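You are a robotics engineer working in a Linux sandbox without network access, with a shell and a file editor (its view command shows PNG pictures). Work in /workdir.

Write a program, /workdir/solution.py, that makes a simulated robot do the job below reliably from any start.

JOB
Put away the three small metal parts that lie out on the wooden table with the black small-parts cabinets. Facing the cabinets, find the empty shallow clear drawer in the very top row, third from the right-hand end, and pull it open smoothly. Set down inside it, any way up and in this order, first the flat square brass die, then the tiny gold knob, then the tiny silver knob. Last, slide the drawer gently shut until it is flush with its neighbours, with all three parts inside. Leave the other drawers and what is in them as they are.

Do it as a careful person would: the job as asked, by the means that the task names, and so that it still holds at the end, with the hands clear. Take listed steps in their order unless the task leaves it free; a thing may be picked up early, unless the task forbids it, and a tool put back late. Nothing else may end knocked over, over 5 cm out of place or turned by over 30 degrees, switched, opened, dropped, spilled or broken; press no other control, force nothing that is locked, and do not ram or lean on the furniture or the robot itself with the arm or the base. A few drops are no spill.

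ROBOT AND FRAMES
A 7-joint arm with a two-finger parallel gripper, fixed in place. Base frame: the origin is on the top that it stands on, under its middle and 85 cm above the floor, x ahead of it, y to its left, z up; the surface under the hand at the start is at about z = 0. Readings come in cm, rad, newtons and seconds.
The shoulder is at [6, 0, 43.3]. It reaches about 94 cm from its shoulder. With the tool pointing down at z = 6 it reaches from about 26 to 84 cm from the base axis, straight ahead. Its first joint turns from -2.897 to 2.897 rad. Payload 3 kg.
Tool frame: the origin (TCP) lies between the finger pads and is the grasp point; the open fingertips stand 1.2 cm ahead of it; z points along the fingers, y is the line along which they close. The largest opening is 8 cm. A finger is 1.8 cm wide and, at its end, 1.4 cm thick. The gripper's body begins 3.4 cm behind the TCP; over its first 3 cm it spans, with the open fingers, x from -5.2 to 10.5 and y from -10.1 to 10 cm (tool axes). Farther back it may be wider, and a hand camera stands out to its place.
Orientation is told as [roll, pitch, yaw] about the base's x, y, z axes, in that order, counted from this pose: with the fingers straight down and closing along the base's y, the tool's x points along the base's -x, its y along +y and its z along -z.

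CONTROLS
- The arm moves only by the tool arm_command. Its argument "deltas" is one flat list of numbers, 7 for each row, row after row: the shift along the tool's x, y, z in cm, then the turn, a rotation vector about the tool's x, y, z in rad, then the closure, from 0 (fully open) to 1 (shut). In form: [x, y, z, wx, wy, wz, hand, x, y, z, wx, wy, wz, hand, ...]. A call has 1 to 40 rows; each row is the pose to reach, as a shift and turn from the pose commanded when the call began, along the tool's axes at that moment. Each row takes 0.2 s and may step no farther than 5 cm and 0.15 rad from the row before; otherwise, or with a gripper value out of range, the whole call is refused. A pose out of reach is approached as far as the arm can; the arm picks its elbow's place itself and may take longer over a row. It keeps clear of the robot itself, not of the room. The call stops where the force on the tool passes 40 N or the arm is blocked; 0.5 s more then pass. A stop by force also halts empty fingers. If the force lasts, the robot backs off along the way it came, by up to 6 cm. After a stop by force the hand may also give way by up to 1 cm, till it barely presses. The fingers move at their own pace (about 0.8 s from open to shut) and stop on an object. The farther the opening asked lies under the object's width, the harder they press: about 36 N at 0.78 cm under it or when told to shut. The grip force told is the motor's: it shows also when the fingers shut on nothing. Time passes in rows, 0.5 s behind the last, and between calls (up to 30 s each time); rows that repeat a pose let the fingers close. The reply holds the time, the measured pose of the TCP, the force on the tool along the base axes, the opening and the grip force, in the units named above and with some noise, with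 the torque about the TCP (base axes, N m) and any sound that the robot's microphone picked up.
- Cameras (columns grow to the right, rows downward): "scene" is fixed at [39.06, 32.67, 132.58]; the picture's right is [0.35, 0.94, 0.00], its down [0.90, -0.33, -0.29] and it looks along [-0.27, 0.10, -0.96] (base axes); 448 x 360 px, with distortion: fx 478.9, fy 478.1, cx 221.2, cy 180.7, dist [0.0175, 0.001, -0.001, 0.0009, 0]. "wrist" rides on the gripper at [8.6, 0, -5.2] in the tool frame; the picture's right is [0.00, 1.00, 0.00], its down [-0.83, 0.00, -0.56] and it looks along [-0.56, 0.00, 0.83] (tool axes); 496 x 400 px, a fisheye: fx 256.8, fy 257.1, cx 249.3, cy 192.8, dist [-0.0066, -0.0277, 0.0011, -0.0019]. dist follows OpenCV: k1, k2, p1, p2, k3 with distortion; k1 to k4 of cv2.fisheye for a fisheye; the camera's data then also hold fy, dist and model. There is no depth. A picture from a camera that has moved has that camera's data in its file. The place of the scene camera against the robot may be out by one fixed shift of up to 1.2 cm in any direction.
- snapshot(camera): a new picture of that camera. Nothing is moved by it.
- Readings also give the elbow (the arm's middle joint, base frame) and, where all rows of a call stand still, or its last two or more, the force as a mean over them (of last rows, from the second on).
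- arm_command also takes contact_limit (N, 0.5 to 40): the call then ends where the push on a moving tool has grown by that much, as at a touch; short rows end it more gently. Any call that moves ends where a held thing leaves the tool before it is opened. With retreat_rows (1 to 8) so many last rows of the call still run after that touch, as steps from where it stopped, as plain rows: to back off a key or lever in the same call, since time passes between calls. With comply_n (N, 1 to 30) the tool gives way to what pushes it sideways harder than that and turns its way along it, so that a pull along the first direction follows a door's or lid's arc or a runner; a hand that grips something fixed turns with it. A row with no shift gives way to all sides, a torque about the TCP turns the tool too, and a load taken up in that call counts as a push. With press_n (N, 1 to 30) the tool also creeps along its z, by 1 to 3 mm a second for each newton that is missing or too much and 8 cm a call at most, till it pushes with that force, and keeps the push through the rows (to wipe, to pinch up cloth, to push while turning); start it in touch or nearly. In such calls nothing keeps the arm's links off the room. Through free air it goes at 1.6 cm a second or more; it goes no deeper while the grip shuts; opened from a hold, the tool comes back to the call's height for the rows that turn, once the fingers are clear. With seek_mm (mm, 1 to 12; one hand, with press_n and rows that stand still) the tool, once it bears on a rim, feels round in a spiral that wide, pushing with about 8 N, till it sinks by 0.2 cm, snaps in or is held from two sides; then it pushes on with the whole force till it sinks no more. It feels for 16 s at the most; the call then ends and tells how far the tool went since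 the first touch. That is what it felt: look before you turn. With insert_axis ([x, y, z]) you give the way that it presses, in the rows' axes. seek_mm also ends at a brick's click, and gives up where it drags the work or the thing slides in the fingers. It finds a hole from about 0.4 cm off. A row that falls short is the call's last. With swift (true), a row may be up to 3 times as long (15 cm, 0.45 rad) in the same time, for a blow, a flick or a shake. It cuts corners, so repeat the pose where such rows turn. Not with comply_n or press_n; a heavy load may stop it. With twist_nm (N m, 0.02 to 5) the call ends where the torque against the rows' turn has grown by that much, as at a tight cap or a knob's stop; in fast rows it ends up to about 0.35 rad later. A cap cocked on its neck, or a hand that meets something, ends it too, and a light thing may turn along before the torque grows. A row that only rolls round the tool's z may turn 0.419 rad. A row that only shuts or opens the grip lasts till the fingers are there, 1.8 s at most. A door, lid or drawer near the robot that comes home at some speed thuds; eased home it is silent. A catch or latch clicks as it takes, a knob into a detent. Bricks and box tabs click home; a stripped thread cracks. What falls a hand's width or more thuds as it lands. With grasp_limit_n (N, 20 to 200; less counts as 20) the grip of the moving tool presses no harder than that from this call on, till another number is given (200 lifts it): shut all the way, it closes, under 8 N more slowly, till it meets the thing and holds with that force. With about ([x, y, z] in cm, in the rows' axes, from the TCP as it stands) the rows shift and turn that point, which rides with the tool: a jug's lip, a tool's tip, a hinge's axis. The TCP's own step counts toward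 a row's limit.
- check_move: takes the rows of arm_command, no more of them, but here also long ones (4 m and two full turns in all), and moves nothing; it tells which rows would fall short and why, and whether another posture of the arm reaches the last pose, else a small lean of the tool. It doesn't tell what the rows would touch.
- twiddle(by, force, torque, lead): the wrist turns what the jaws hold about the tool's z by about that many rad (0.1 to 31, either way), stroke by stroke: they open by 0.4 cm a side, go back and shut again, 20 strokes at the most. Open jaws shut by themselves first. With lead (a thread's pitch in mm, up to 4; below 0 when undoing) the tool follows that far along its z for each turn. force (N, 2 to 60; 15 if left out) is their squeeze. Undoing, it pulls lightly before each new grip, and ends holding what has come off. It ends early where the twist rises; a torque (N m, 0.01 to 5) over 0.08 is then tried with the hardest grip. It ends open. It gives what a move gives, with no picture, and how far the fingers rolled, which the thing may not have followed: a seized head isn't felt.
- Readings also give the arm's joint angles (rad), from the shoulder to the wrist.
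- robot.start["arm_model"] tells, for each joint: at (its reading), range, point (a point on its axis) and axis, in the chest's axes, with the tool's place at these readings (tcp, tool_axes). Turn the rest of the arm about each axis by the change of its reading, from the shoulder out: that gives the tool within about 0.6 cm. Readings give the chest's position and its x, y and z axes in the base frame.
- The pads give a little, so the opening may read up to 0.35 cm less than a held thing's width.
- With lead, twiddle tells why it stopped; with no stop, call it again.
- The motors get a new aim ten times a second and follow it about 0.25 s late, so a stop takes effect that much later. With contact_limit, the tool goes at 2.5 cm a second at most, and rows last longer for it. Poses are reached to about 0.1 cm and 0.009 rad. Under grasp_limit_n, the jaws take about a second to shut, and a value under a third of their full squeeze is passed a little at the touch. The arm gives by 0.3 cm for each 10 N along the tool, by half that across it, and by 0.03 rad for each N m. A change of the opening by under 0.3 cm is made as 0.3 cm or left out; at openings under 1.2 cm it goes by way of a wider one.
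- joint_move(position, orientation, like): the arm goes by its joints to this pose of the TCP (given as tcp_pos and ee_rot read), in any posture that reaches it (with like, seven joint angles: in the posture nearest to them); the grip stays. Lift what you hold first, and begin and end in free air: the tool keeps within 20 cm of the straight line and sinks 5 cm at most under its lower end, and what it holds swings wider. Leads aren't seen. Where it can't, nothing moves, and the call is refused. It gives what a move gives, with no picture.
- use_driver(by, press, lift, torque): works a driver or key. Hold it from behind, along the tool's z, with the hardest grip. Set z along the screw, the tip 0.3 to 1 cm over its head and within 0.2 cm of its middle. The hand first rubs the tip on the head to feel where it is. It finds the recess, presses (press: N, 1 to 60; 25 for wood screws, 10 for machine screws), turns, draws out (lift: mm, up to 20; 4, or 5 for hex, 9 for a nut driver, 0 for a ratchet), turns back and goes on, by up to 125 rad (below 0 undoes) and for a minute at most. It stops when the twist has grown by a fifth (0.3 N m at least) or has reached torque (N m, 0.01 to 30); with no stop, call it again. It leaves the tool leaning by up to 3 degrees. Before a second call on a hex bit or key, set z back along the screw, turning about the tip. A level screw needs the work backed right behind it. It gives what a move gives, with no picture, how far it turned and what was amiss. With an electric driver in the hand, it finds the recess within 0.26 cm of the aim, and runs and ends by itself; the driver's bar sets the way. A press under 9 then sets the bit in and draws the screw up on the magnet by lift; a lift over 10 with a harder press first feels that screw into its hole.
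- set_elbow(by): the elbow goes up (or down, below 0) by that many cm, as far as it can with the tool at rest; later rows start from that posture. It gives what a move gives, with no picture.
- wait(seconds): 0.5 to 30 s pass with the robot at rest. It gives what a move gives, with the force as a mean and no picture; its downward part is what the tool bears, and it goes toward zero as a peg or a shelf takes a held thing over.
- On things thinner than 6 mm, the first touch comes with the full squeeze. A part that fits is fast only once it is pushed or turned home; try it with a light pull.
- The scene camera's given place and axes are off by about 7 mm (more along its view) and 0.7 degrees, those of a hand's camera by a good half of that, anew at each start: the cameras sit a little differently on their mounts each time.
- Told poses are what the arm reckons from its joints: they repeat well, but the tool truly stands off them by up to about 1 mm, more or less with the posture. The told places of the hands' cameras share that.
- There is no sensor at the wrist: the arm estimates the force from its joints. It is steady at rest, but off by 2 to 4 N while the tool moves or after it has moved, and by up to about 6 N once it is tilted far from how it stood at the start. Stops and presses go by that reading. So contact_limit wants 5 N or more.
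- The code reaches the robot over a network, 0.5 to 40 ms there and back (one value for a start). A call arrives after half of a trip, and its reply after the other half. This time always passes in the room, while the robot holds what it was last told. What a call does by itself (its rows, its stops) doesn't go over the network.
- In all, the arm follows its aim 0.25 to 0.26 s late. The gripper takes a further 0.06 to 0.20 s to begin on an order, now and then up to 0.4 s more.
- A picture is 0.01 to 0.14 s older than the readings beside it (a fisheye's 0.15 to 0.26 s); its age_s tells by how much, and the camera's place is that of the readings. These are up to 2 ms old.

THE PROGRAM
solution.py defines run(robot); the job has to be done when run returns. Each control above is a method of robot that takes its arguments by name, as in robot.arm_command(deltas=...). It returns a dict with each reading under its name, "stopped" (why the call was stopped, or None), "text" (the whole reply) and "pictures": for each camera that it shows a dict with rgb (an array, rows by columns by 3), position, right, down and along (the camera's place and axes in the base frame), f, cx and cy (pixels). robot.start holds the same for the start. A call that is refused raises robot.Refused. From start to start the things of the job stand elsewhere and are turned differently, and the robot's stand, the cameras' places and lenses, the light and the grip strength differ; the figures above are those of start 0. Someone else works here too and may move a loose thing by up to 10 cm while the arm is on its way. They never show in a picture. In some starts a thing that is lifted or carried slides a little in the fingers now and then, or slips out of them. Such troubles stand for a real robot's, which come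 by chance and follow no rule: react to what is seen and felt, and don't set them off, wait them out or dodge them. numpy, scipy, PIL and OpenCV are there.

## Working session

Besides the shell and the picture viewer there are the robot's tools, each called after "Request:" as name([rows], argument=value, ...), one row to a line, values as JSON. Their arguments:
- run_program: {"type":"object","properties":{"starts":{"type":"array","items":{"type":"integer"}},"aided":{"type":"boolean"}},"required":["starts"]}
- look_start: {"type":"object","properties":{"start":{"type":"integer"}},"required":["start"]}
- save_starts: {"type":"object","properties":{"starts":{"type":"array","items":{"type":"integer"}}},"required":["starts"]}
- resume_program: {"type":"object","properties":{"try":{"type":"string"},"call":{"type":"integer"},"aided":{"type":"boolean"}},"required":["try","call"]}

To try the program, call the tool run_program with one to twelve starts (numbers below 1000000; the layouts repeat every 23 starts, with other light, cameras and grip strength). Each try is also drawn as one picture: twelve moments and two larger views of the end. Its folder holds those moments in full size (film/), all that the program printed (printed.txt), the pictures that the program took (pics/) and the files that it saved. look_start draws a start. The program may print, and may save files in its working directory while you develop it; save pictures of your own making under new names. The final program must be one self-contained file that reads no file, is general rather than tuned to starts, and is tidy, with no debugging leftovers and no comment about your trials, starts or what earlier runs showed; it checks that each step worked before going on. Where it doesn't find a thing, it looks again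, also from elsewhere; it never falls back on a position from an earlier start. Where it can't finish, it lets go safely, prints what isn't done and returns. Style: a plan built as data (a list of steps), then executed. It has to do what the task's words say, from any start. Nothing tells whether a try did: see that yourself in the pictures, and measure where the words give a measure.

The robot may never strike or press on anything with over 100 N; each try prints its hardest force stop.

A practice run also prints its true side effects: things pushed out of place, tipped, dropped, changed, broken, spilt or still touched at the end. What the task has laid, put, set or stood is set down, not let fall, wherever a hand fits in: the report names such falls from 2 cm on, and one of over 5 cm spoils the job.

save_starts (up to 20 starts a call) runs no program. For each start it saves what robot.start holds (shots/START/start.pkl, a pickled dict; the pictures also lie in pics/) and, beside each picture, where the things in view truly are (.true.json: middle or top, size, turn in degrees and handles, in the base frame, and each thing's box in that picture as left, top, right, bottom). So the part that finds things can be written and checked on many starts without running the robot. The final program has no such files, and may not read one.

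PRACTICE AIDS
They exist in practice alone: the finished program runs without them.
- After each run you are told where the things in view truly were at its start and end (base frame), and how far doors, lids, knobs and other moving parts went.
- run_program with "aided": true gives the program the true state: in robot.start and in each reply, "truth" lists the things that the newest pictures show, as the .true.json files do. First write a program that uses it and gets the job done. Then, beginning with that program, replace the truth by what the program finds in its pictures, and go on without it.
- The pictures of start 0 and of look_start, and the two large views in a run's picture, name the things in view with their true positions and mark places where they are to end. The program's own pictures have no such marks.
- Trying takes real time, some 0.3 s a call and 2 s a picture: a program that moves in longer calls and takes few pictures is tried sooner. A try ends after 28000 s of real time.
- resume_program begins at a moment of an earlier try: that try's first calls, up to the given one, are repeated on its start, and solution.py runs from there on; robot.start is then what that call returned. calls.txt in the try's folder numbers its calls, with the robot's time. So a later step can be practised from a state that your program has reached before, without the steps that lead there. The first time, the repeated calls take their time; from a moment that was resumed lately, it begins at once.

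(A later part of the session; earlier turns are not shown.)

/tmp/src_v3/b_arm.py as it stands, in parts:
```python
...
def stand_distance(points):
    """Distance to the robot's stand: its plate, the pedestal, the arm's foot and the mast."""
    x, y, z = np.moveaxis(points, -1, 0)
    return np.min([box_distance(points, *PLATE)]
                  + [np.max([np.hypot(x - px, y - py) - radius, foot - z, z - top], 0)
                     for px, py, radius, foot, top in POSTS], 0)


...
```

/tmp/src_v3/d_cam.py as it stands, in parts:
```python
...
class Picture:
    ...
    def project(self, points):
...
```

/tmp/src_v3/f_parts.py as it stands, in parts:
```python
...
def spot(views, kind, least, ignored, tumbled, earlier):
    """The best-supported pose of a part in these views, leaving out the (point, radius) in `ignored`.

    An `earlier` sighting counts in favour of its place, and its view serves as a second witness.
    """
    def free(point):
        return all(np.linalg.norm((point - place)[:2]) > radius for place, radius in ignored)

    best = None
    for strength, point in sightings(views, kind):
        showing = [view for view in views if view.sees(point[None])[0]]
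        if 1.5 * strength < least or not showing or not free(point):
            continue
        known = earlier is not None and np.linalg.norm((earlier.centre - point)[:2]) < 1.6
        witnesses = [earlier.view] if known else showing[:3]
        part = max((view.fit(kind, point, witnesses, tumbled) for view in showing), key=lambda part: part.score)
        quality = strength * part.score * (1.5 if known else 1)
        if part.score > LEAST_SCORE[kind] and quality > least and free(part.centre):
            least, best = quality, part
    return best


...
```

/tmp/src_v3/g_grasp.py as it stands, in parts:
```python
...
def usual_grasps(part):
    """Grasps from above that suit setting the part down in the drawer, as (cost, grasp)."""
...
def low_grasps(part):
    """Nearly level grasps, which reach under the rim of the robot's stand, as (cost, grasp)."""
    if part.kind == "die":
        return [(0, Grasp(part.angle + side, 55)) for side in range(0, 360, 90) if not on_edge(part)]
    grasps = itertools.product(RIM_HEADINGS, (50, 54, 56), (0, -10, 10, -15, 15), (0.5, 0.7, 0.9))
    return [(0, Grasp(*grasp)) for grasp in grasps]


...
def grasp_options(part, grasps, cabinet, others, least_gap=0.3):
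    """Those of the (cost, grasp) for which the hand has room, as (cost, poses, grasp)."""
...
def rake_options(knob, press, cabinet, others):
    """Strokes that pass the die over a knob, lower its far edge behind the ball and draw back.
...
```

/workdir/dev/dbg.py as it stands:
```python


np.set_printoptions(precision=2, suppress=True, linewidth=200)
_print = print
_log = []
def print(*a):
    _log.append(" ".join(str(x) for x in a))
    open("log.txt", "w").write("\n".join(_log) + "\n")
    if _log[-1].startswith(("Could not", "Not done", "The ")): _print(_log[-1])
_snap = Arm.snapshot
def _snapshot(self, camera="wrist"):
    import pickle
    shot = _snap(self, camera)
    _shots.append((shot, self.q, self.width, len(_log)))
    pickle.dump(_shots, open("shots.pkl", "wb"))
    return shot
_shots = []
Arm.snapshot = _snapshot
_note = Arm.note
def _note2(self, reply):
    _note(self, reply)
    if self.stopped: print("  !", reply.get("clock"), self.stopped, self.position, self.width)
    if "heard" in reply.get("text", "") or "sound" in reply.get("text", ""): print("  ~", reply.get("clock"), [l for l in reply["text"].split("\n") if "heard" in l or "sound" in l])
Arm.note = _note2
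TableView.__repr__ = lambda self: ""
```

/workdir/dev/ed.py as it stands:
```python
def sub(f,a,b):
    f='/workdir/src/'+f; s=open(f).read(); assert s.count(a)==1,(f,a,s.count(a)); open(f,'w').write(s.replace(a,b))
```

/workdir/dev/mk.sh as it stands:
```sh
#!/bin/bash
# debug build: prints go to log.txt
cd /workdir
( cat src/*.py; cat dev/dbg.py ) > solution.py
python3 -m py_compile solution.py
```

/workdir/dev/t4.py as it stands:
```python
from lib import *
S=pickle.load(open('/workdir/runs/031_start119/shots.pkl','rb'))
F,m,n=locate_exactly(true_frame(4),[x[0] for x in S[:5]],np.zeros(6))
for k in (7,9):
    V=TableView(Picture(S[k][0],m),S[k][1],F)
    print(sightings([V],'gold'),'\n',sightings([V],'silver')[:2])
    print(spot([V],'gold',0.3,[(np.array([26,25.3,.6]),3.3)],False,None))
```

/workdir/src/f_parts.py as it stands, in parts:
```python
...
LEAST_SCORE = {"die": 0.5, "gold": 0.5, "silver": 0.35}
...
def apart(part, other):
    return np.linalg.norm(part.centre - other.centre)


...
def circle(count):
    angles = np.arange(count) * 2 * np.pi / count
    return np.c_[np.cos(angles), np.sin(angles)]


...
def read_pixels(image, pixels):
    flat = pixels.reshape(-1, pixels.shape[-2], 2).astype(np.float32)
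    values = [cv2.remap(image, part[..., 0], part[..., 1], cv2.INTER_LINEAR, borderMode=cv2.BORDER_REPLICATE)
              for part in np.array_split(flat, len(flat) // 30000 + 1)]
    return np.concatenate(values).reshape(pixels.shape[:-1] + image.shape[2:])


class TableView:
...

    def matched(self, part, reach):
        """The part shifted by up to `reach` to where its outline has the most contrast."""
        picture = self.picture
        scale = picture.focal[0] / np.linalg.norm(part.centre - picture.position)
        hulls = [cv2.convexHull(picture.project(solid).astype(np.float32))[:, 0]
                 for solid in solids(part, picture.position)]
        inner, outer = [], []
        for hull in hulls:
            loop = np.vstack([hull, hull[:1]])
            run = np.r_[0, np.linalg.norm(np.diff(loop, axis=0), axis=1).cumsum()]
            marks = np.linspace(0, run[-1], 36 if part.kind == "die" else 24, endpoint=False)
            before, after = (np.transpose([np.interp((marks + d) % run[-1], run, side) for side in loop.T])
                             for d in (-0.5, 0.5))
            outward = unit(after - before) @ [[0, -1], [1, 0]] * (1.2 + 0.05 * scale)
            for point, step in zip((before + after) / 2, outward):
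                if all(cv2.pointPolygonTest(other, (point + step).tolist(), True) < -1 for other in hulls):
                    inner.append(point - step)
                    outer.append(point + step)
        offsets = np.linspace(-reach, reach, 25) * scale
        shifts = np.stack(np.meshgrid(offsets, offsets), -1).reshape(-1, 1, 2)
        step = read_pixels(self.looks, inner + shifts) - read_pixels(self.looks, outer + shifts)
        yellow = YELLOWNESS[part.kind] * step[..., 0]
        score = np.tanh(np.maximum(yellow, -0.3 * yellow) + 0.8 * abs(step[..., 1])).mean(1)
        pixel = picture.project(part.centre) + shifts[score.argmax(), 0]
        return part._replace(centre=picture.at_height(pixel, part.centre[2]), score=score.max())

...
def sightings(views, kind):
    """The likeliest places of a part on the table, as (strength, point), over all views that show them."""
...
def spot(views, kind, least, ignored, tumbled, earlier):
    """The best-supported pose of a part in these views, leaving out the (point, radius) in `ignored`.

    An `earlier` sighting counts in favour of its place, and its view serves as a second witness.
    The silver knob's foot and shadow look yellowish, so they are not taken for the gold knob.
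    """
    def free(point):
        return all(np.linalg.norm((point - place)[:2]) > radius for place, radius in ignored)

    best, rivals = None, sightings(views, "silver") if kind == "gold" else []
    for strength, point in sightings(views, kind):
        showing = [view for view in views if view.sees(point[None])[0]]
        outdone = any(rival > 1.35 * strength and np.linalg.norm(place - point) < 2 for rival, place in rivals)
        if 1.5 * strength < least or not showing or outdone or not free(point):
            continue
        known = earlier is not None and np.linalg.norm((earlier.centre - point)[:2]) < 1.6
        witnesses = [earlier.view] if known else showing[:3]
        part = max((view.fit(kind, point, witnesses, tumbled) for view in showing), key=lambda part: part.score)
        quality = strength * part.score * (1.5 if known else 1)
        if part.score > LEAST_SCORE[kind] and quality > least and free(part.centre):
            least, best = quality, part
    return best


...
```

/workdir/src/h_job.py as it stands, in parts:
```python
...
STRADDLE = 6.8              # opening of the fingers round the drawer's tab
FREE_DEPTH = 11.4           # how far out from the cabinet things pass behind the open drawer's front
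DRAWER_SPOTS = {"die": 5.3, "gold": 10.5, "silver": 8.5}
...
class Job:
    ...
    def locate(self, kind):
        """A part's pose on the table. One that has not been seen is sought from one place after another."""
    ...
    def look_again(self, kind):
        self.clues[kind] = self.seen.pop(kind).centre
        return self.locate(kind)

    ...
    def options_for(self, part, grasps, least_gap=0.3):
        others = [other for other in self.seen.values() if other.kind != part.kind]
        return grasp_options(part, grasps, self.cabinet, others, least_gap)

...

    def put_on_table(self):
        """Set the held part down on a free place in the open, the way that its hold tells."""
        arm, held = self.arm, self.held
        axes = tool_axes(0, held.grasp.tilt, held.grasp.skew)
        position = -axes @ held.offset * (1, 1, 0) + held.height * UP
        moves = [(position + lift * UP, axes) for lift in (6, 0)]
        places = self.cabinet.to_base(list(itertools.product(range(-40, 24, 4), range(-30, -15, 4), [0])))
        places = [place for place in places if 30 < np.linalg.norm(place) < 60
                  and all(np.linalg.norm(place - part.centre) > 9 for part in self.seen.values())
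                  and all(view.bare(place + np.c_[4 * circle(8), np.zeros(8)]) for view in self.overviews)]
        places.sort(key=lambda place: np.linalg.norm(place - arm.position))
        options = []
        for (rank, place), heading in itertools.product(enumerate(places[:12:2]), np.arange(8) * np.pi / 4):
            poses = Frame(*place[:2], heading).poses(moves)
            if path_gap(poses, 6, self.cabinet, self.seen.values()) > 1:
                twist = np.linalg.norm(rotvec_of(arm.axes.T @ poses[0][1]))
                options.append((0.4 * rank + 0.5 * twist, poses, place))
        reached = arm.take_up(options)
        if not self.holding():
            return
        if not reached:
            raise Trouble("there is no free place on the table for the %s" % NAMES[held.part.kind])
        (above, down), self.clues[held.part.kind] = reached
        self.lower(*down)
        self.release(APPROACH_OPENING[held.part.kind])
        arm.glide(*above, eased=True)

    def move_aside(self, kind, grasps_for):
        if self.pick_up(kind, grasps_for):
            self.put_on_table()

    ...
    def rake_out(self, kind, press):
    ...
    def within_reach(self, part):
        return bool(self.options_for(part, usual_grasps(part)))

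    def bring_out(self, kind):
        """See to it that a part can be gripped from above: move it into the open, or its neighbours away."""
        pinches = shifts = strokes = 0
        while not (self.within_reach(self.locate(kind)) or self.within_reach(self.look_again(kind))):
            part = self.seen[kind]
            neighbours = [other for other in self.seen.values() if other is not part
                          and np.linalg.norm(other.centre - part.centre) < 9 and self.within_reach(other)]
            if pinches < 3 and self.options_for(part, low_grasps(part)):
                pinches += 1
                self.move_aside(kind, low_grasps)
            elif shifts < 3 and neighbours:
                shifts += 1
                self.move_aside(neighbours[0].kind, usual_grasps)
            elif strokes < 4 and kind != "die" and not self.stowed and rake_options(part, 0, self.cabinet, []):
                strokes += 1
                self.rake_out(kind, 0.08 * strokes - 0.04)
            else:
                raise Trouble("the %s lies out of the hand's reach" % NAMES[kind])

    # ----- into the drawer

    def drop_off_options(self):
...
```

```bash
cd /workdir && cat > /tmp/p.py <<'E'
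import sys; sys.path.insert(0,'dev')
from ed import sub
sub('f_parts.py','''    The silver knob's foot and shadow look yellowish, so they are not taken for the gold knob.
''','')
sub('f_parts.py','''    best, rivals = None, sightings(views, "silver") if kind == "gold" else []
''','''    best = None
''')
sub('f_parts.py','''        outdone = any(rival > 1.35 * strength and np.linalg.norm(place - point) < 2 for rival, place in rivals)
        if 1.5 * strength < least or not showing or outdone or not free(point):
''','''        if 1.5 * strength < least or not showing or not free(point):
''')
sub('f_parts.py','''        if part.score > LEAST_SCORE[kind] and quality > least and free(part.centre):
''','''        if (part.score > LEAST_SCORE[kind] and quality > least and free(part.centre)
                and (kind != "gold" or part.view.golden(part.centre))):
''')
sub('f_parts.py','''    def matched(self, part, reach):''','''    def golden(self, centre):
        """Whether a ball's brightest third is yellow. That of the silver knob, or of its shadow, is not."""
        scale = self.picture.focal[0] / np.linalg.norm(centre - self.picture.position)
        rings = np.vstack([0.15 * circle(4), 0.35 * circle(10), 0.55 * circle(16)])
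        yellow, light = read_pixels(self.looks, self.picture.project(centre) + scale * rings).T
        return np.median(yellow[light.argsort()[-10:]]) > 0.35

    def matched(self, part, reach):''')
sub('h_job.py','''        places.sort(key=lambda place: np.linalg.norm(place - arm.position))
''','''        places.sort(key=lambda place: np.linalg.norm(place - arm.position) + 100 * self.in_a_lane(place))
''')
sub('h_job.py','''    def put_on_table(self):''','''    def in_a_lane(self, place):
        """Whether a thing at this place could be in the hand's way to a part near the robot's stand."""
        return any(np.linalg.norm(place - part.centre) < LANE and stand_distance(part.centre) < 8
                   for part in self.seen.values())

    def put_on_table(self):''')
sub('h_job.py','''FREE_DEPTH = 11.4 ''','''LANE = 19                   # how far from a part another can be in the way of a level hand
FREE_DEPTH = 11.4 ''')
sub('h_job.py','''    def bring_out(self, kind):
        """See to it that a part can be gripped from above: move it into the open, or its neighbours away."""
        pinches = shifts = strokes = 0
        while not (self.within_reach(self.locate(kind)) or self.within_reach(self.look_again(kind))):
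            part = self.seen[kind]
            neighbours = [other for other in self.seen.values() if other is not part
                          and np.linalg.norm(other.centre - part.centre) < 9 and self.within_reach(other)]
            if pinches < 3 and self.options_for(part, low_grasps(part)):
                pinches += 1
                self.move_aside(kind, low_grasps)
            elif shifts < 3 and neighbours:
                shifts += 1
                self.move_aside(neighbours[0].kind, usual_grasps)
            elif strokes < 4 and kind != "die" and not self.stowed and rake_options(part, 0, self.cabinet, []):
                strokes += 1
                self.rake_out(kind, 0.08 * strokes - 0.04)
            else:
''','''    def bring_out(self, kind):
        """See to it that a part can be gripped from above: move it into the open, or its neighbours away."""
        pinches = shifts = strokes = 0
        while not (self.within_reach(self.locate(kind)) or self.within_reach(self.look_again(kind))):
            part = self.seen[kind]
            others = sorted((other for other in self.seen.values() if other is not part), key=lambda o: apart(o, part))
            neighbours = [other for other in others if apart(other, part) < LANE and self.within_reach(other)]
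            grippable = grasp_options(part, usual_grasps(part) + low_grasps(part), self.cabinet, [])
            rakeable = (strokes < 4 and kind != "die" and not self.stowed
                        and rake_options(part, 0, self.cabinet, [other for other in others if other.kind != "die"]))
            if pinches < 3 and self.options_for(part, low_grasps(part)):
                pinches += 1
                self.move_aside(kind, low_grasps)
            elif shifts < 3 and neighbours and (grippable or not rakeable):
                shifts += 1
                self.move_aside(neighbours[0].kind, usual_grasps)
            elif rakeable:
                strokes += 1
                self.rake_out(kind, 0.08 * strokes - 0.04)
            else:
''')
E
python3 /tmp/p.py && cd dev && python3 t4.py | cut -c1-200 | grep -v "^\[\|^ \["; python3 reg.py 015 026 028 031
```

```text
None
None
015_start0 | die err 0.40 z 0.60 sc 0.87 | gold err 0.55 z 1.45 sc 0.80 | silver err 0.59 z 1.45 sc 0.60
015_start1 | die err 0.21 z 0.60 sc 0.81 | gold err 0.18 z 1.45 sc 0.86 | silver err 0.22 z 1.45 sc 0.79
015_start12 | die err 0.22 z 0.60 sc 0.86 | gold err 0.24 z 1.45 sc 0.81 | silver err 0.10 z 1.45 sc 0.81
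015_start18 | die err 0.17 z 0.60 sc 0.86 | gold err 0.19 z 1.45 sc 0.79 | silver err 0.07 z 1.45 sc 0.77
015_start9 | die err 0.38 z 0.60 sc 0.90 | gold err 0.36 z 1.45 sc 0.88 | silver err 0.42 z 1.45 sc 0.72
026_start20 | die err 0.14 z 0.60 sc 0.83 | gold err 0.29 z 1.45 sc 0.74 | silver err 0.28 z 1.45 sc 0.63
026_start6 | die err 0.19 z 0.60 sc 0.85 | gold err 0.23 z 1.45 sc 0.83 | silver err 0.39 z 1.45 sc 0.90
026_start7 | die err 0.21 z 0.60 sc 0.87 | gold err 0.24 z 1.45 sc 0.70 | silver err 0.15 z 1.45 sc 0.82
028_start19 | die err 0.09 z 0.60 sc 0.82 | gold err 0.09 z 1.45 sc 0.72 | silver err 0.04 z 1.45 sc 0.71
028_start2 | die err 0.20 z 0.60 sc 0.85 | gold err 0.19 z 1.45 sc 0.89 | silver err 0.42 z 1.45 sc 0.77
028_start5 | die err 0.40 z 0.60 sc 0.89 | gold err 0.15 z 1.45 sc 0.93 | silver err 0.29 z 1.45 sc 0.62
028_start66 | die err 0.16 z 0.60 sc 0.80 | gold none | silver err 0.24 z 1.45 sc 0.58
031_start115 | die err 0.22 z 0.60 sc 0.87 | gold err 0.49 z 1.45 sc 0.80 | silver err 0.40 z 1.45 sc 0.66
031_start116 | die err 0.19 z 0.60 sc 0.85 | gold err 0.24 z 1.45 sc 0.90 | silver err 0.32 z 1.45 sc 0.86
031_start117 | die err 0.10 z 0.60 sc 0.89 | gold err 0.09 z 1.45 sc 0.94 | silver err 0.09 z 1.45 sc 0.94
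031_start119 | die err 0.14 z 0.60 sc 0.87 | gold err 0.22 z 1.45 sc 0.88 | silver err 0.27 z 1.45 sc 0.72
031_start121 | die err 0.07 z 0.60 sc 0.87 | gold err 0.12 z 1.45 sc 0.80 | silver err 0.14 z 1.45 sc 0.82
031_start122 | die err 0.17 z 0.60 sc 0.88 | gold err 0.22 z 1.45 sc 0.70 | silver err 0.49 z 1.45 sc 0.84
031_start123 | die err 0.18 z 0.60 sc 0.85 | gold err 0.21 z 1.45 sc 0.87 | silver err 0.24 z 1.45 sc 0.75
031_start125 | die err 0.28 z 0.60 sc 0.78 | gold err 0.33 z 1.45 sc 0.85 | silver err 0.24 z 1.45 sc 0.66
```

```bash
cd /workdir && dev/mk.sh
```

```text
(no output)
```

Request:
run_program(starts=[124,126,127,129,130,131,132,134,135,136,145])

```text
start 124: the program ran to its end; ended at 210 s after 124 calls; force stops 0; side effects: none; picture: runs/032_start124/film.png
truly, at the start (base frame, cm): third top second small parts cabinet drawer middle [7.5, 63.4, 54.9], slid to 0.0 (shut 0.0, open 12.5); brass die middle [20.9, 33.4, 0.6], turned -98.0 degrees; lid knob middle [22.2, 19.2, 1.1], turned 56.0 degrees; lid knob middle [19.9, 14.1, 1.1], turned -69.0 degrees
truly, at the end (base frame, cm): third top second small parts cabinet drawer middle [7.5, 63.4, 54.9], slid to -0.0 (shut 0.0, open 12.5); lid knob middle [10.4, 60.0, 54.3], turned 134.0 degrees; third top left small parts cabinet drawer middle [0.7, 56.5, 54.9], slid to 0.0 (shut 0.0, open 12.5); third top third small parts cabinet drawer middle [14.4, 70.2, 54.9], slid to 0.0 (shut 0.0, open 12.5); third second second small parts cabinet drawer middle [7.5, 63.4, 47.6], slid to 0.0 (shut 0.0, open 12.5); third second left small parts cabinet drawer middle [0.7, 56.5, 47.6], slid to 0.0 (shut 0.0, open 12.5); third second third small parts cabinet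 drawer middle [14.4, 70.2, 47.6], slid to 0.0 (shut 0.0, open 12.5); third top right small parts cabinet drawer middle [21.3, 77.1, 54.9], slid to 0.0 (shut 0.0, open 12.5); third third second small parts cabinet drawer middle [7.5, 63.4, 40.3], slid to 0.0 (shut 0.0, open 12.5); third third left small parts cabinet drawer middle [0.7, 56.5, 40.3], slid to 0.0 (shut 0.0, open 12.5); third third third small parts cabinet drawer middle [14.4, 70.2, 40.3], slid to 0.0 (shut 0.0, open 12.5); third second right small parts cabinet drawer middle [21.3, 77.1, 47.6], slid to 0.0 (shut 0.0, open 12.5); fourth top right small parts cabinet drawer middle [-10.6, 45.3, 54.9], slid to 0.0 (shut 0.0, open 12.5); fourth second right small parts cabinet drawer middle [-10.6, 45.3, 47.6], slid to 0.0 (shut 0.0, open 12.5); third third right small parts cabinet drawer middle [21.3, 77.1, 40.3], slid to 0.0 (shut 0.0, open 12.5); third bottom second small parts cabinet drawer middle [7.5, 63.4, 33.0], slid to 0.0 (shut 0.0, open 12.5)
truly, parts that move: third top second small parts cabinet drawer slides from 0 (shut) to 125 (open) mm: 0 at the start, 0 to 122 on the way, -0 at the end; third top third small parts cabinet drawer slides from 0 (shut) to 125 (open) mm: 0 at the start, 0 to 0 on the way, 0 at the end; third second third small parts cabinet drawer slides from 0 (shut) to 125 (open) mm: 0 at the start, 0 to 0 on the way, 0 at the end; third second second small parts cabinet drawer slides from 0 (shut) to 125 (open) mm: 0 at the start, 0 to 0 on the way, 0 at the end; third top right small parts cabinet drawer slides from 0 (shut) to 125 (open) mm: 0 at the start, 0 to 0 on the way, 0 at the end; third second right small parts cabinet drawer slides from 0 (shut) to 125 (open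) mm: 0 at the start, 0 to 0 on the way, 0 at the end; third top left small parts cabinet drawer slides from 0 (shut) to 125 (open) mm: 0 at the start, 0 to 0 on the way, 0 at the end; third third third small parts cabinet drawer slides from 0 (shut) to 125 (open) mm: 0 at the start, 0 to 0 on the way, 0 at the end
The three parts are in the drawer, and it is shut.

start 126: the program ran to its end; ended at 206 s after 117 calls; force stops 1, the hardest at 129 N; side effects: none; picture: runs/032_start126/film.png
truly, at the start (base frame, cm): third top second small parts cabinet drawer middle [0.5, 56.3, 54.9], slid to 0.0 (shut 0.0, open 12.5); brass die middle [29.5, 23.6, 0.6], turned 130.0 degrees; lid knob middle [35.9, 38.0, 1.1], turned -49.0 degrees; lid knob middle [19.4, 22.3, 1.1], turned -65.0 degrees; fourth top right small parts cabinet drawer middle [-17.6, 38.2, 54.9], slid to 0.0 (shut 0.0, open 12.5); third top left small parts cabinet drawer middle [-6.4, 49.5, 54.9], slid to 0.0 (shut 0.0, open 12.5); fourth top third small parts cabinet drawer middle [-24.5, 31.3, 54.9], slid to 0.0 (shut 0.0, open 12.5); fourth second right small parts cabinet drawer middle [-17.6, 38.2, 47.6], slid to 0.0 (shut 0.0, open 12.5); third second left small parts cabinet drawer middle [-6.4, 49.5, 47.6], slid to 0.0 (shut 0.0, open 12.5); fourth second third small parts cabinet drawer middle [-24.5, 31.3, 47.6], slid to 0.0 (shut 0.0, open 12.5); third second second small parts cabinet drawer middle [0.5, 56.3, 47.6], slid to 0.0 (shut 0.0, open 12.5); fourth third right small parts cabinet drawer middle [-17.6, 38.2, 40.3], slid to 0.0 (shut 0.0, open 12.5); third third left small parts cabinet drawer middle [-6.4, 49.5, 40.3], slid to 0.0 (shut 0.0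, open 12.5); third top third small parts cabinet drawer middle [7.3, 63.2, 54.9], slid to 0.0 (shut 0.0, open 12.5); fourth third third small parts cabinet drawer middle [-24.5, 31.3, 40.3], slid to 0.0 (shut 0.0, open 12.5); fourth second second small parts cabinet drawer middle [-31.4, 24.5, 47.6], slid to 0.0 (shut 0.0, open 12.5)
truly, at the end (base frame, cm): third top second small parts cabinet drawer middle [0.5, 56.3, 54.9], slid to -0.0 (shut 0.0, open 12.5); third top left small parts cabinet drawer middle [-6.4, 49.5, 54.9], slid to 0.0 (shut 0.0, open 12.5); third top third small parts cabinet drawer middle [7.3, 63.2, 54.9], slid to 0.0 (shut 0.0, open 12.5); third second second small parts cabinet drawer middle [0.5, 56.3, 47.6], slid to 0.0 (shut 0.0, open 12.5); third second left small parts cabinet drawer middle [-6.4, 49.5, 47.6], slid to 0.0 (shut 0.0, open 12.5); third second third small parts cabinet drawer middle [7.3, 63.2, 47.6], slid to 0.0 (shut 0.0, open 12.5); third top right small parts cabinet drawer middle [14.2, 70.0, 54.9], slid to 0.0 (shut 0.0, open 12.5); third third second small parts cabinet drawer middle [0.5, 56.3, 40.3], slid to 0.0 (shut 0.0, open 12.5); third third left small parts cabinet drawer middle [-6.4, 49.5, 40.3], slid to 0.0 (shut 0.0, open 12.5); third third third small parts cabinet drawer middle [7.3, 63.2, 40.3], slid to 0.0 (shut 0.0, open 12.5); third second right small parts cabinet drawer middle [14.2, 70.0, 47.6], slid to 0.0 (shut 0.0, open 12.5); fourth top right small parts cabinet drawer middle [-17.6, 38.2, 54.9], slid to 0.0 (shut 0.0, open 12.5); third third right small parts cabinet drawer middle [14.2, 70.0, 40.3], slid to 0.0 (shut 0.0, open 12.5); fourth second right small parts cabinet drawer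 middle [-17.6, 38.2, 47.6], slid to 0.0 (shut 0.0, open 12.5); third bottom second small parts cabinet drawer middle [0.5, 56.3, 33.0], slid to 0.0 (shut 0.0, open 12.5); third bottom left small parts cabinet drawer middle [-6.4, 49.5, 33.0], slid to 0.0 (shut 0.0, open 12.5)
truly, parts that move: third top second small parts cabinet drawer slides from 0 (shut) to 125 (open) mm: 0 at the start, 0 to 122.6 on the way, -0 at the end; fourth top right small parts cabinet drawer slides from 0 (shut) to 125 (open) mm: 0 at the start, 0 to 0 on the way, 0 at the end; third top left small parts cabinet drawer slides from 0 (shut) to 125 (open) mm: 0 at the start, 0 to 0 on the way, 0 at the end; fourth top third small parts cabinet drawer slides from 0 (shut) to 125 (open) mm: 0 at the start, 0 to 0 on the way, 0 at the end; fourth second right small parts cabinet drawer slides from 0 (shut) to 125 (open) mm: 0 at the start, 0 to 0 on the way, 0 at the end; third second left small parts cabinet drawer slides from 0 (shut) to 125 (open) mm: 0 at the start, 0 to 0 on the way, 0 at the end; fourth second third small parts cabinet drawer slides from 0 (shut) to 125 (open) mm: 0 at the start, 0 to 0 on the way, 0 at the end; third second second small parts cabinet drawer slides from 0 (shut) to 125 (open) mm: 0 at the start, 0 to 0 on the way, 0 at the end
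The three parts are in the drawer, and it is shut.

start 127: the program ran to its end; ended at 203 s after 123 calls; force stops 0; side effects: none; picture: runs/032_start127/film.png
truly, at the start (base frame, cm): third top second small parts cabinet drawer middle [39.5, -30.1, 54.9], slid to 0.0 (shut 0.0, open 12.5); brass die middle [8.8, -40.3, 0.6], turned -61.0 degrees; lid knob middle [0.0, -21.8, 1.1], turned 130.0 degrees; lid knob middle [10.9, -21.9, 1.1], turned -134.0 degrees; third top third small parts cabinet drawer middle [39.5, -39.8, 54.9], slid to 0.0 (shut 0.0, open 12.5); third top left small parts cabinet drawer middle [39.5, -20.4, 54.9], slid to 0.0 (shut 0.0, open 12.5); third top right small parts cabinet drawer middle [39.5, -49.5, 54.9], slid to 0.0 (shut 0.0, open 12.5); third second second small parts cabinet drawer middle [39.5, -30.1, 47.6], slid to 0.0 (shut 0.0, open 12.5); third second third small parts cabinet drawer middle [39.5, -39.8, 47.6], slid to 0.0 (shut 0.0, open 12.5); third second left small parts cabinet drawer middle [39.5, -20.4, 47.6], slid to 0.0 (shut 0.0, open 12.5); third second right small parts cabinet drawer middle [39.5, -49.5, 47.6], slid to 0.0 (shut 0.0, open 12.5); fourth top right small parts cabinet drawer middle [39.5, -4.5, 54.9], slid to 0.0 (shut 0.0, open 12.5); third third second small parts cabinet drawer middle [39.5, -30.1, 40.3], slid to 0.0 (shut 0.0, open 12.5); third third third small parts cabinet drawer middle [39.5, -39.8, 40.3], slid to 0.0 (shut 0.0, open 12.5); third third left small parts cabinet drawer middle [39.5, -20.4, 40.3], slid to 0.0 (shut 0.0, open 12.5); fourth second right small parts cabinet drawer middle [39.5, -4.5, 47.6], slid to 0.0 (shut 0.0, open 12.5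)
truly, at the end (base frame, cm): third top second small parts cabinet drawer middle [39.5, -30.1, 54.9], slid to -0.0 (shut 0.0, open 12.5); third top third small parts cabinet drawer middle [39.5, -39.8, 54.9], slid to 0.0 (shut 0.0, open 12.5); third top left small parts cabinet drawer middle [39.5, -20.4, 54.9], slid to 0.0 (shut 0.0, open 12.5); third second second small parts cabinet drawer middle [39.5, -30.1, 47.6], slid to 0.0 (shut 0.0, open 12.5); third second third small parts cabinet drawer middle [39.5, -39.8, 47.6], slid to 0.0 (shut 0.0, open 12.5); third second left small parts cabinet drawer middle [39.5, -20.4, 47.6], slid to 0.0 (shut 0.0, open 12.5); third top right small parts cabinet drawer middle [39.5, -49.5, 54.9], slid to 0.0 (shut 0.0, open 12.5); third third second small parts cabinet drawer middle [39.5, -30.1, 40.3], slid to 0.0 (shut 0.0, open 12.5); third third third small parts cabinet drawer middle [39.5, -39.8, 40.3], slid to 0.0 (shut 0.0, open 12.5); third third left small parts cabinet drawer middle [39.5, -20.4, 40.3], slid to 0.0 (shut 0.0, open 12.5); third second right small parts cabinet drawer middle [39.5, -49.5, 47.6], slid to 0.0 (shut 0.0, open 12.5); fourth top right small parts cabinet drawer middle [39.5, -4.5, 54.9], slid to 0.0 (shut 0.0, open 12.5); third third right small parts cabinet drawer middle [39.5, -49.5, 40.3], slid to 0.0 (shut 0.0, open 12.5); third bottom second small parts cabinet drawer middle [39.5, -30.1, 33.0], slid to 0.0 (shut 0.0, open 12.5); fourth second right small parts cabinet drawer middle [39.5, -4.5, 47.6], slid to 0.0 (shut 0.0, open 12.5); third bottom third small parts cabinet drawer middle [39.5, -39.8, 33.0], slid to 0.0 (shut 0.0, open 12.5)
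truly, parts that move: third top second small parts cabinet drawer slides from 0 (shut) to 125 (open) mm: 0 at the start, 0 to 122.4 on the way, -0 at the end; third top third small parts cabinet drawer slides from 0 (shut) to 125 (open) mm: 0 at the start, 0 to 0 on the way, 0 at the end; third top left small parts cabinet drawer slides from 0 (shut) to 125 (open) mm: 0 at the start, 0 to 0 on the way, 0 at the end; third top right small parts cabinet drawer slides from 0 (shut) to 125 (open) mm: 0 at the start, 0 to 0 on the way, 0 at the end; third second second small parts cabinet drawer slides from 0 (shut) to 125 (open) mm: 0 at the start, 0 to 0 on the way, 0 at the end; third second third small parts cabinet drawer slides from 0 (shut) to 125 (open) mm: 0 at the start, 0 to 0 on the way, 0 at the end; third second left small parts cabinet drawer slides from 0 (shut) to 125 (open) mm: 0 at the start, 0 to 0 on the way, 0 at the end; third second right small parts cabinet drawer slides from 0 (shut) to 125 (open) mm: 0 at the start, 0 to 0 on the way, 0 at the end
The three parts are in the drawer, and it is shut.

start 129: the program ran to its end; ended at 208 s after 120 calls; force stops 0; side effects: none; picture: runs/032_start129/film.png
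truly, at the start (base frame, cm): third top second small parts cabinet drawer middle [40.2, 39.5, 54.9], slid to 0.0 (shut 0.0, open 12.5); brass die middle [28.3, 2.3, 0.6], turned 51.0 degrees; third top second small parts cabinet drawer inside top [40.2, 39.7, 53.2], turned 0.0 degrees; lid knob middle [31.9, 9.3, 1.1], turned 116.0 degrees; lid knob middle [26.1, 7.9, 1.1], turned 126.0 degrees; fourth top right small parts cabinet drawer middle [14.6, 39.5, 54.9], slid to 0.0 (shut 0.0, open 12.5); fourth top third small parts cabinet drawer middle [4.9, 39.5, 54.9], slid to 0.0 (shut 0.0, open 12.5); third top left small parts cabinet drawer middle [30.5, 39.5, 54.9], slid to 0.0 (shut 0.0, open 12.5); fourth top second small parts cabinet drawer middle [-4.8, 39.5, 54.9], slid to 0.0 (shut 0.0, open 12.5); fourth second right small parts cabinet drawer middle [14.6, 39.5, 47.6], slid to 0.0 (shut 0.0, open 12.5); fourth second third small parts cabinet drawer middle [4.9, 39.5, 47.6], slid to 0.0 (shut 0.0, open 12.5); third second left small parts cabinet drawer middle [30.5, 39.5, 47.6], slid to 0.0 (shut 0.0, open 12.5); fourth top left small parts cabinet drawer middle [-14.5, 39.5, 54.9], slid to 0.0 (shut 0.0, open 12.5); fourth third right small parts cabinet drawer middle [14.6, 39.5, 40.3], slid to 0.0 (shut 0.0, open 12.5); fourth third third small parts cabinet drawer middle [4.9, 39.5, 40.3], slid to 0.0 (shut 0.0, open 12.5); third second second small parts cabinet drawer middle [40.2, 39.5, 47.6], slid to 0.0 (shut 0.0, open 12.5)
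truly, at the end (base frame, cm): third top second small parts cabinet drawer middle [40.2, 39.5, 54.9], slid to -0.0 (shut 0.0, open 12.5); brass die middle [40.7, 39.9, 53.8], turned 86.0 degrees; third top second small parts cabinet drawer inside top [40.2, 39.7, 53.2], turned 0.0 degrees; third top left small parts cabinet drawer middle [30.5, 39.5, 54.9], slid to 0.0 (shut 0.0, open 12.5); third top third small parts cabinet drawer middle [49.9, 39.5, 54.9], slid to 0.0 (shut 0.0, open 12.5); third second second small parts cabinet drawer middle [40.2, 39.5, 47.6], slid to 0.0 (shut 0.0, open 12.5); third second left small parts cabinet drawer middle [30.5, 39.5, 47.6], slid to 0.0 (shut 0.0, open 12.5); third second third small parts cabinet drawer middle [49.9, 39.5, 47.6], slid to 0.0 (shut 0.0, open 12.5); third top right small parts cabinet drawer middle [59.6, 39.5, 54.9], slid to 0.0 (shut 0.0, open 12.5); third third second small parts cabinet drawer middle [40.2, 39.5, 40.3], slid to 0.0 (shut 0.0, open 12.5); third third left small parts cabinet drawer middle [30.5, 39.5, 40.3], slid to 0.0 (shut 0.0, open 12.5); third third third small parts cabinet drawer middle [49.9, 39.5, 40.3], slid to 0.0 (shut 0.0, open 12.5); third second right small parts cabinet drawer middle [59.6, 39.5, 47.6], slid to 0.0 (shut 0.0, open 12.5); fourth top right small parts cabinet drawer middle [14.6, 39.5, 54.9], slid to 0.0 (shut 0.0, open 12.5); fourth second right small parts cabinet drawer middle [14.6, 39.5, 47.6], slid to 0.0 (shut 0.0, open 12.5); third third right small parts cabinet drawer middle [59.6, 39.5, 40.3], slid to 0.0 (shut 0.0, open 12.5)
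truly, parts that move: third top second small parts cabinet drawer slides from 0 (shut) to 125 (open) mm: 0 at the start, 0 to 123.4 on the way, -0 at the end; fourth top right small parts cabinet drawer slides from 0 (shut) to 125 (open) mm: 0 at the start, 0 to 0 on the way, 0 at the end; fourth top third small parts cabinet drawer slides from 0 (shut) to 125 (open) mm: 0 at the start, 0 to 0 on the way, 0 at the end; third top left small parts cabinet drawer slides from 0 (shut) to 125 (open) mm: 0 at the start, 0 to 0 on the way, 0 at the end; fourth top second small parts cabinet drawer slides from 0 (shut) to 125 (open) mm: 0 at the start, 0 to 0 on the way, 0 at the end; fourth second right small parts cabinet drawer slides from 0 (shut) to 125 (open) mm: 0 at the start, 0 to 0 on the way, 0 at the end; fourth second third small parts cabinet drawer slides from 0 (shut) to 125 (open) mm: 0 at the start, 0 to 0 on the way, 0 at the end; third second left small parts cabinet drawer slides from 0 (shut) to 125 (open) mm: 0 at the start, 0 to 0 on the way, 0 at the end
The three parts are in the drawer, and it is shut.

start 130: the program ran to its end; ended at 220 s after 133 calls; force stops 0; side effects: none; picture: runs/032_start130/film.png
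truly, at the start (base frame, cm): third top second small parts cabinet drawer middle [-3.1, 52.8, 54.9], slid to 0.0 (shut 0.0, open 12.5); brass die middle [30.8, 30.8, 0.6], turned -150.0 degrees; lid knob middle [25.5, 18.2, 1.1], turned -17.0 degrees; lid knob middle [25.4, 38.4, 1.1], turned -61.0 degrees
truly, at the end (base frame, cm): third top second small parts cabinet drawer middle [-3.1, 52.8, 54.9], slid to 0.0 (shut 0.0, open 12.5); third top left small parts cabinet drawer middle [-9.9, 45.9, 54.9], slid to 0.0 (shut 0.0, open 12.5); third top third small parts cabinet drawer middle [3.8, 59.6, 54.9], slid to 0.0 (shut 0.0, open 12.5); third second second small parts cabinet drawer middle [-3.1, 52.8, 47.6], slid to 0.0 (shut 0.0, open 12.5); third second left small parts cabinet drawer middle [-9.9, 45.9, 47.6], slid to 0.0 (shut 0.0, open 12.5); third second third small parts cabinet drawer middle [3.8, 59.6, 47.6], slid to 0.0 (shut 0.0, open 12.5); third top right small parts cabinet drawer middle [10.7, 66.5, 54.9], slid to 0.0 (shut 0.0, open 12.5); third third second small parts cabinet drawer middle [-3.1, 52.8, 40.3], slid to 0.0 (shut 0.0, open 12.5); third third left small parts cabinet drawer middle [-9.9, 45.9, 40.3], slid to 0.0 (shut 0.0, open 12.5); third third third small parts cabinet drawer middle [3.8, 59.6, 40.3], slid to 0.0 (shut 0.0, open 12.5); third second right small parts cabinet drawer middle [10.7, 66.5, 47.6], slid to 0.0 (shut 0.0, open 12.5); fourth top right small parts cabinet drawer middle [-21.2, 34.7, 54.9], slid to 0.0 (shut 0.0, open 12.5); third third right small parts cabinet drawer middle [10.7, 66.5, 40.3], slid to 0.0 (shut 0.0, open 12.5); third bottom second small parts cabinet drawer middle [-3.1, 52.8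, 33.0], slid to 0.0 (shut 0.0, open 12.5); fourth second right small parts cabinet drawer middle [-21.2, 34.7, 47.6], slid to 0.0 (shut 0.0, open 12.5); third bottom left small parts cabinet drawer middle [-9.9, 45.9, 33.0], slid to 0.0 (shut 0.0, open 12.5)
truly, parts that move: third top second small parts cabinet drawer slides from 0 (shut) to 125 (open) mm: 0 at the start, 0 to 122.3 on the way, 0 at the end; third top third small parts cabinet drawer slides from 0 (shut) to 125 (open) mm: 0 at the start, 0 to 0 on the way, 0 at the end; third top right small parts cabinet drawer slides from 0 (shut) to 125 (open) mm: 0 at the start, 0 to 0 on the way, 0 at the end; third second third small parts cabinet drawer slides from 0 (shut) to 125 (open) mm: 0 at the start, 0 to 0 on the way, 0 at the end; third second right small parts cabinet drawer slides from 0 (shut) to 125 (open) mm: 0 at the start, 0 to 0 on the way, 0 at the end; third second second small parts cabinet drawer slides from 0 (shut) to 125 (open) mm: 0 at the start, 0 to 0 on the way, 0 at the end; third third third small parts cabinet drawer slides from 0 (shut) to 125 (open) mm: 0 at the start, 0 to 0 on the way, 0 at the end; third top left small parts cabinet drawer slides from 0 (shut) to 125 (open) mm: 0 at the start, 0 to 0 on the way, 0 at the end
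The three parts are in the drawer, and it is shut.

start 131: the program ran to its end; ended at 235 s after 140 calls; force stops 0; side effects: none; picture: runs/032_start131/film.png
truly, at the start (base frame, cm): third top second small parts cabinet drawer middle [7.5, 63.4, 54.9], slid to 0.0 (shut 0.0, open 12.5); brass die middle [25.3, 26.7, 0.6], turned 68.0 degrees; third top second small parts cabinet drawer inside top [7.4, 63.5, 53.2], turned 45.0 degrees; lid knob middle [44.3, 33.5, 1.1], turned -88.0 degrees; lid knob middle [39.6, 44.0, 1.1], turned 9.0 degrees; fourth top right small parts cabinet drawer middle [-10.6, 45.3, 54.9], slid to 0.0 (shut 0.0, open 12.5); third top left small parts cabinet drawer middle [0.7, 56.5, 54.9], slid to 0.0 (shut 0.0, open 12.5); lid knob middle [0.6, 56.6, 54.3], turned -135.0 degrees; fourth top third small parts cabinet drawer middle [-17.4, 38.4, 54.9], slid to 0.0 (shut 0.0, open 12.5); fourth second right small parts cabinet drawer middle [-10.6, 45.3, 47.6], slid to 0.0 (shut 0.0, open 12.5); third second left small parts cabinet drawer middle [0.7, 56.5, 47.6], slid to 0.0 (shut 0.0, open 12.5); fourth second third small parts cabinet drawer middle [-17.4, 38.4, 47.6], slid to 0.0 (shut 0.0, open 12.5); fourth top second small parts cabinet drawer middle [-24.3, 31.6, 54.9], slid to 0.0 (shut 0.0, open 12.5); third second second small parts cabinet drawer middle [7.5, 63.4, 47.6], slid to 0.0 (shut 0.0, open 12.5); fourth third right small parts cabinet drawer middle [-10.6, 45.3, 40.3], slid to 0.0 (shut 0.0, open 12.5); third third left small parts cabinet drawer middle [0.7, 56.5, 40.3], slid to 0.0 (shut 0.0, open 12.5)
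truly, at the end (base frame, cm): third top second small parts cabinet drawer middle [7.5, 63.4, 54.9], slid to -0.0 (shut 0.0, open 12.5); brass die middle [7.5, 63.9, 53.8], turned 42.0 degrees; third top second small parts cabinet drawer inside top [7.4, 63.5, 53.2], turned 45.0 degrees; third top left small parts cabinet drawer middle [0.7, 56.5, 54.9], slid to 0.0 (shut 0.0, open 12.5); third top third small parts cabinet drawer middle [14.4, 70.2, 54.9], slid to 0.0 (shut 0.0, open 12.5); third second second small parts cabinet drawer middle [7.5, 63.4, 47.6], slid to 0.0 (shut 0.0, open 12.5); third second left small parts cabinet drawer middle [0.7, 56.5, 47.6], slid to 0.0 (shut 0.0, open 12.5); third second third small parts cabinet drawer middle [14.4, 70.2, 47.6], slid to 0.0 (shut 0.0, open 12.5); third top right small parts cabinet drawer middle [21.2, 77.1, 54.9], slid to 0.0 (shut 0.0, open 12.5); third third second small parts cabinet drawer middle [7.5, 63.4, 40.3], slid to 0.0 (shut 0.0, open 12.5); third third left small parts cabinet drawer middle [0.7, 56.5, 40.3], slid to 0.0 (shut 0.0, open 12.5); third third third small parts cabinet drawer middle [14.4, 70.2, 40.3], slid to 0.0 (shut 0.0, open 12.5); third second right small parts cabinet drawer middle [21.2, 77.1, 47.6], slid to 0.0 (shut 0.0, open 12.5); fourth top right small parts cabinet drawer middle [-10.6, 45.3, 54.9], slid to 0.0 (shut 0.0, open 12.5); fourth second right small parts cabinet drawer middle [-10.6, 45.3, 47.6], slid to 0.0 (shut 0.0, open 12.5); third third right small parts cabinet drawer middle [21.2, 77.1, 40.3], slid to 0.0 (shut 0.0, open 12.5)
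truly, parts that move: third top second small parts cabinet drawer slides from 0 (shut) to 125 (open) mm: 0 at the start, 0 to 123.5 on the way, -0 at the end; fourth top right small parts cabinet drawer slides from 0 (shut) to 125 (open) mm: 0 at the start, 0 to 0 on the way, 0 at the end; third top left small parts cabinet drawer slides from 0 (shut) to 125 (open) mm: 0 at the start, 0 to 0 on the way, 0 at the end; fourth top third small parts cabinet drawer slides from 0 (shut) to 125 (open) mm: 0 at the start, 0 to 0 on the way, 0 at the end; fourth second right small parts cabinet drawer slides from 0 (shut) to 125 (open) mm: 0 at the start, 0 to 0 on the way, 0 at the end; third second left small parts cabinet drawer slides from 0 (shut) to 125 (open) mm: 0 at the start, 0 to 0 on the way, 0 at the end; fourth second third small parts cabinet drawer slides from 0 (shut) to 125 (open) mm: 0 at the start, 0 to 0 on the way, 0 at the end; fourth top second small parts cabinet drawer slides from 0 (shut) to 125 (open) mm: 0 at the start, 0 to 0 on the way, 0 at the end
The three parts are in the drawer, and it is shut.

start 132: the program ran to its end; ended at 231 s after 137 calls; force stops 0; side effects: none; picture: runs/032_start132/film.png
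truly, at the start (base frame, cm): third top second small parts cabinet drawer middle [50.2, 39.5, 54.9], slid to 0.0 (shut 0.0, open 12.5); brass die middle [36.5, 7.3, 0.6], turned -160.0 degrees; lid knob middle [47.8, 0.5, 1.1], turned 23.0 degrees; lid knob middle [44.6, 11.6, 1.1], turned 60.0 degrees; third top left small parts cabinet drawer middle [40.5, 39.5, 54.9], slid to 0.0 (shut 0.0, open 12.5); third top third small parts cabinet drawer middle [59.9, 39.5, 54.9], slid to 0.0 (shut 0.0, open 12.5); third second left small parts cabinet drawer middle [40.5, 39.5, 47.6], slid to 0.0 (shut 0.0, open 12.5); third second second small parts cabinet drawer middle [50.2, 39.5, 47.6], slid to 0.0 (shut 0.0, open 12.5); fourth top right small parts cabinet drawer middle [24.6, 39.5, 54.9], slid to 0.0 (shut 0.0, open 12.5); third second third small parts cabinet drawer middle [59.9, 39.5, 47.6], slid to 0.0 (shut 0.0, open 12.5); third top right small parts cabinet drawer middle [69.6, 39.5, 54.9], slid to 0.0 (shut 0.0, open 12.5); fourth second right small parts cabinet drawer middle [24.6, 39.5, 47.6], slid to 0.0 (shut 0.0, open 12.5); third third left small parts cabinet drawer middle [40.5, 39.5, 40.3], slid to 0.0 (shut 0.0, open 12.5); third third second small parts cabinet drawer middle [50.2, 39.5, 40.3], slid to 0.0 (shut 0.0, open 12.5); fourth top third small parts cabinet drawer middle [14.9, 39.5, 54.9], slid to 0.0 (shut 0.0, open 12.5)
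truly, at the end (base frame, cm): third top second small parts cabinet drawer middle [50.2, 39.5, 54.9], slid to -0.0 (shut 0.0, open 12.5); lid knob middle [50.3, 34.5, 54.3], turned 118.0 degrees; third top left small parts cabinet drawer middle [40.5, 39.5, 54.9], slid to 0.0 (shut 0.0, open 12.5); third top third small parts cabinet drawer middle [59.9, 39.5, 54.9], slid to 0.0 (shut 0.0, open 12.5); third second second small parts cabinet drawer middle [50.2, 39.5, 47.6], slid to 0.0 (shut 0.0, open 12.5); third second left small parts cabinet drawer middle [40.5, 39.5, 47.6], slid to 0.0 (shut 0.0, open 12.5); third second third small parts cabinet drawer middle [59.9, 39.5, 47.6], slid to 0.0 (shut 0.0, open 12.5); third top right small parts cabinet drawer middle [69.6, 39.5, 54.9], slid to 0.0 (shut 0.0, open 12.5); third third second small parts cabinet drawer middle [50.2, 39.5, 40.3], slid to 0.0 (shut 0.0, open 12.5); third third left small parts cabinet drawer middle [40.5, 39.5, 40.3], slid to 0.0 (shut 0.0, open 12.5); third third third small parts cabinet drawer middle [59.9, 39.5, 40.3], slid to 0.0 (shut 0.0, open 12.5); third second right small parts cabinet drawer middle [69.6, 39.5, 47.6], slid to 0.0 (shut 0.0, open 12.5); fourth top right small parts cabinet drawer middle [24.6, 39.5, 54.9], slid to 0.0 (shut 0.0, open 12.5); third third right small parts cabinet drawer middle [69.6, 39.5, 40.3], slid to 0.0 (shut 0.0, open 12.5); fourth second right small parts cabinet drawer middle [24.6, 39.5, 47.6], slid to 0.0 (shut 0.0, open 12.5); third bottom second small parts cabinet drawer middle [50.2, 39.5, 33.0], slid to 0.0 (shut 0.0, open 12.5)
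truly, parts that move: third top second small parts cabinet drawer slides from 0 (shut) to 125 (open) mm: 0 at the start, 0 to 122.5 on the way, -0 at the end; third top left small parts cabinet drawer slides from 0 (shut) to 125 (open) mm: 0 at the start, 0 to 0 on the way, 0 at the end; third top third small parts cabinet drawer slides from 0 (shut) to 125 (open) mm: 0 at the start, 0 to 0 on the way, 0 at the end; third second left small parts cabinet drawer slides from 0 (shut) to 125 (open) mm: 0 at the start, 0 to 0 on the way, 0 at the end; third second second small parts cabinet drawer slides from 0 (shut) to 125 (open) mm: 0 at the start, 0 to 0 on the way, 0 at the end; fourth top right small parts cabinet drawer slides from 0 (shut) to 125 (open) mm: 0 at the start, 0 to 0 on the way, 0 at the end; third second third small parts cabinet drawer slides from 0 (shut) to 125 (open) mm: 0 at the start, 0 to 0 on the way, 0 at the end; third top right small parts cabinet drawer slides from 0 (shut) to 125 (open) mm: 0 at the start, 0 to 0 on the way, 0 at the end
The three parts are in the drawer, and it is shut.

start 134: the program ran to its end; ended at 243 s after 142 calls; force stops 0; side effects: none; picture: runs/032_start134/film.png
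truly, at the start (base frame, cm): third top second small parts cabinet drawer middle [30.2, 39.5, 54.9], slid to 0.0 (shut 0.0, open 12.5); brass die middle [29.0, -1.2, 0.6], turned 9.0 degrees; lid knob middle [31.0, -8.3, 1.1], turned -125.0 degrees; third top third small parts cabinet drawer middle [39.9, 39.5, 54.9], slid to 0.0 (shut 0.0, open 12.5); third top right small parts cabinet drawer middle [49.6, 39.5, 54.9], slid to 0.0 (shut 0.0, open 12.5); third top left small parts cabinet drawer middle [20.5, 39.5, 54.9], slid to 0.0 (shut 0.0, open 12.5); third second third small parts cabinet drawer middle [39.9, 39.5, 47.6], slid to 0.0 (shut 0.0, open 12.5); third second second small parts cabinet drawer middle [30.2, 39.5, 47.6], slid to 0.0 (shut 0.0, open 12.5); third second right small parts cabinet drawer middle [49.6, 39.5, 47.6], slid to 0.0 (shut 0.0, open 12.5); third second left small parts cabinet drawer middle [20.5, 39.5, 47.6], slid to 0.0 (shut 0.0, open 12.5); third third third small parts cabinet drawer middle [39.9, 39.5, 40.3], slid to 0.0 (shut 0.0, open 12.5); third third second small parts cabinet drawer middle [30.2, 39.5, 40.3], slid to 0.0 (shut 0.0, open 12.5); fourth top right small parts cabinet drawer middle [4.6, 39.5, 54.9], slid to 0.0 (shut 0.0, open 12.5); third third right small parts cabinet drawer middle [49.6, 39.5, 40.3], slid to 0.0 (shut 0.0, open 12.5)
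truly, at the end (base frame, cm): third top second small parts cabinet drawer middle [30.2, 39.5, 54.9], slid to -0.0 (shut 0.0, open 12.5); third top third small parts cabinet drawer middle [39.9, 39.5, 54.9], slid to 0.0 (shut 0.0, open 12.5); third top left small parts cabinet drawer middle [20.5, 39.5, 54.9], slid to 0.0 (shut 0.0, open 12.5); third second second small parts cabinet drawer middle [30.2, 39.5, 47.6], slid to 0.0 (shut 0.0, open 12.5); third second third small parts cabinet drawer middle [39.9, 39.5, 47.6], slid to 0.0 (shut 0.0, open 12.5); third second left small parts cabinet drawer middle [20.5, 39.5, 47.6], slid to 0.0 (shut 0.0, open 12.5); third top right small parts cabinet drawer middle [49.6, 39.5, 54.9], slid to 0.0 (shut 0.0, open 12.5); third third second small parts cabinet drawer middle [30.2, 39.5, 40.3], slid to 0.0 (shut 0.0, open 12.5); third third third small parts cabinet drawer middle [39.9, 39.5, 40.3], slid to 0.0 (shut 0.0, open 12.5); third third left small parts cabinet drawer middle [20.5, 39.5, 40.3], slid to 0.0 (shut 0.0, open 12.5); third second right small parts cabinet drawer middle [49.6, 39.5, 47.6], slid to 0.0 (shut 0.0, open 12.5); fourth top right small parts cabinet drawer middle [4.6, 39.5, 54.9], slid to 0.0 (shut 0.0, open 12.5); third third right small parts cabinet drawer middle [49.6, 39.5, 40.3], slid to 0.0 (shut 0.0, open 12.5); third bottom second small parts cabinet drawer middle [30.2, 39.5, 33.0], slid to 0.0 (shut 0.0, open 12.5); fourth second right small parts cabinet drawer middle [4.6, 39.5, 47.6], slid to 0.0 (shut 0.0, open 12.5); third bottom third small parts cabinet drawer middle [39.9, 39.5, 33.0], slid to 0.0 (shut 0.0, open 12.5)
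truly, parts that move: third top second small parts cabinet drawer slides from 0 (shut) to 125 (open) mm: 0 at the start, 0 to 123.4 on the way, -0 at the end; third top third small parts cabinet drawer slides from 0 (shut) to 125 (open) mm: 0 at the start, 0 to 0 on the way, 0 at the end; third top right small parts cabinet drawer slides from 0 (shut) to 125 (open) mm: 0 at the start, 0 to 0 on the way, 0 at the end; third top left small parts cabinet drawer slides from 0 (shut) to 125 (open) mm: 0 at the start, 0 to 0 on the way, 0 at the end; third second third small parts cabinet drawer slides from 0 (shut) to 125 (open) mm: 0 at the start, 0 to 0 on the way, 0 at the end; third second second small parts cabinet drawer slides from 0 (shut) to 125 (open) mm: 0 at the start, 0 to 0 on the way, 0 at the end; third second right small parts cabinet drawer slides from 0 (shut) to 125 (open) mm: 0 at the start, 0 to 0 on the way, 0 at the end; third second left small parts cabinet drawer slides from 0 (shut) to 125 (open) mm: 0 at the start, 0 to 0 on the way, 0 at the end
The three parts are in the drawer, and it is shut.

start 135: the program ran to its end; ended at 686 s after 427 calls; force stops 0; side effects: none; picture: runs/032_start135/film.png
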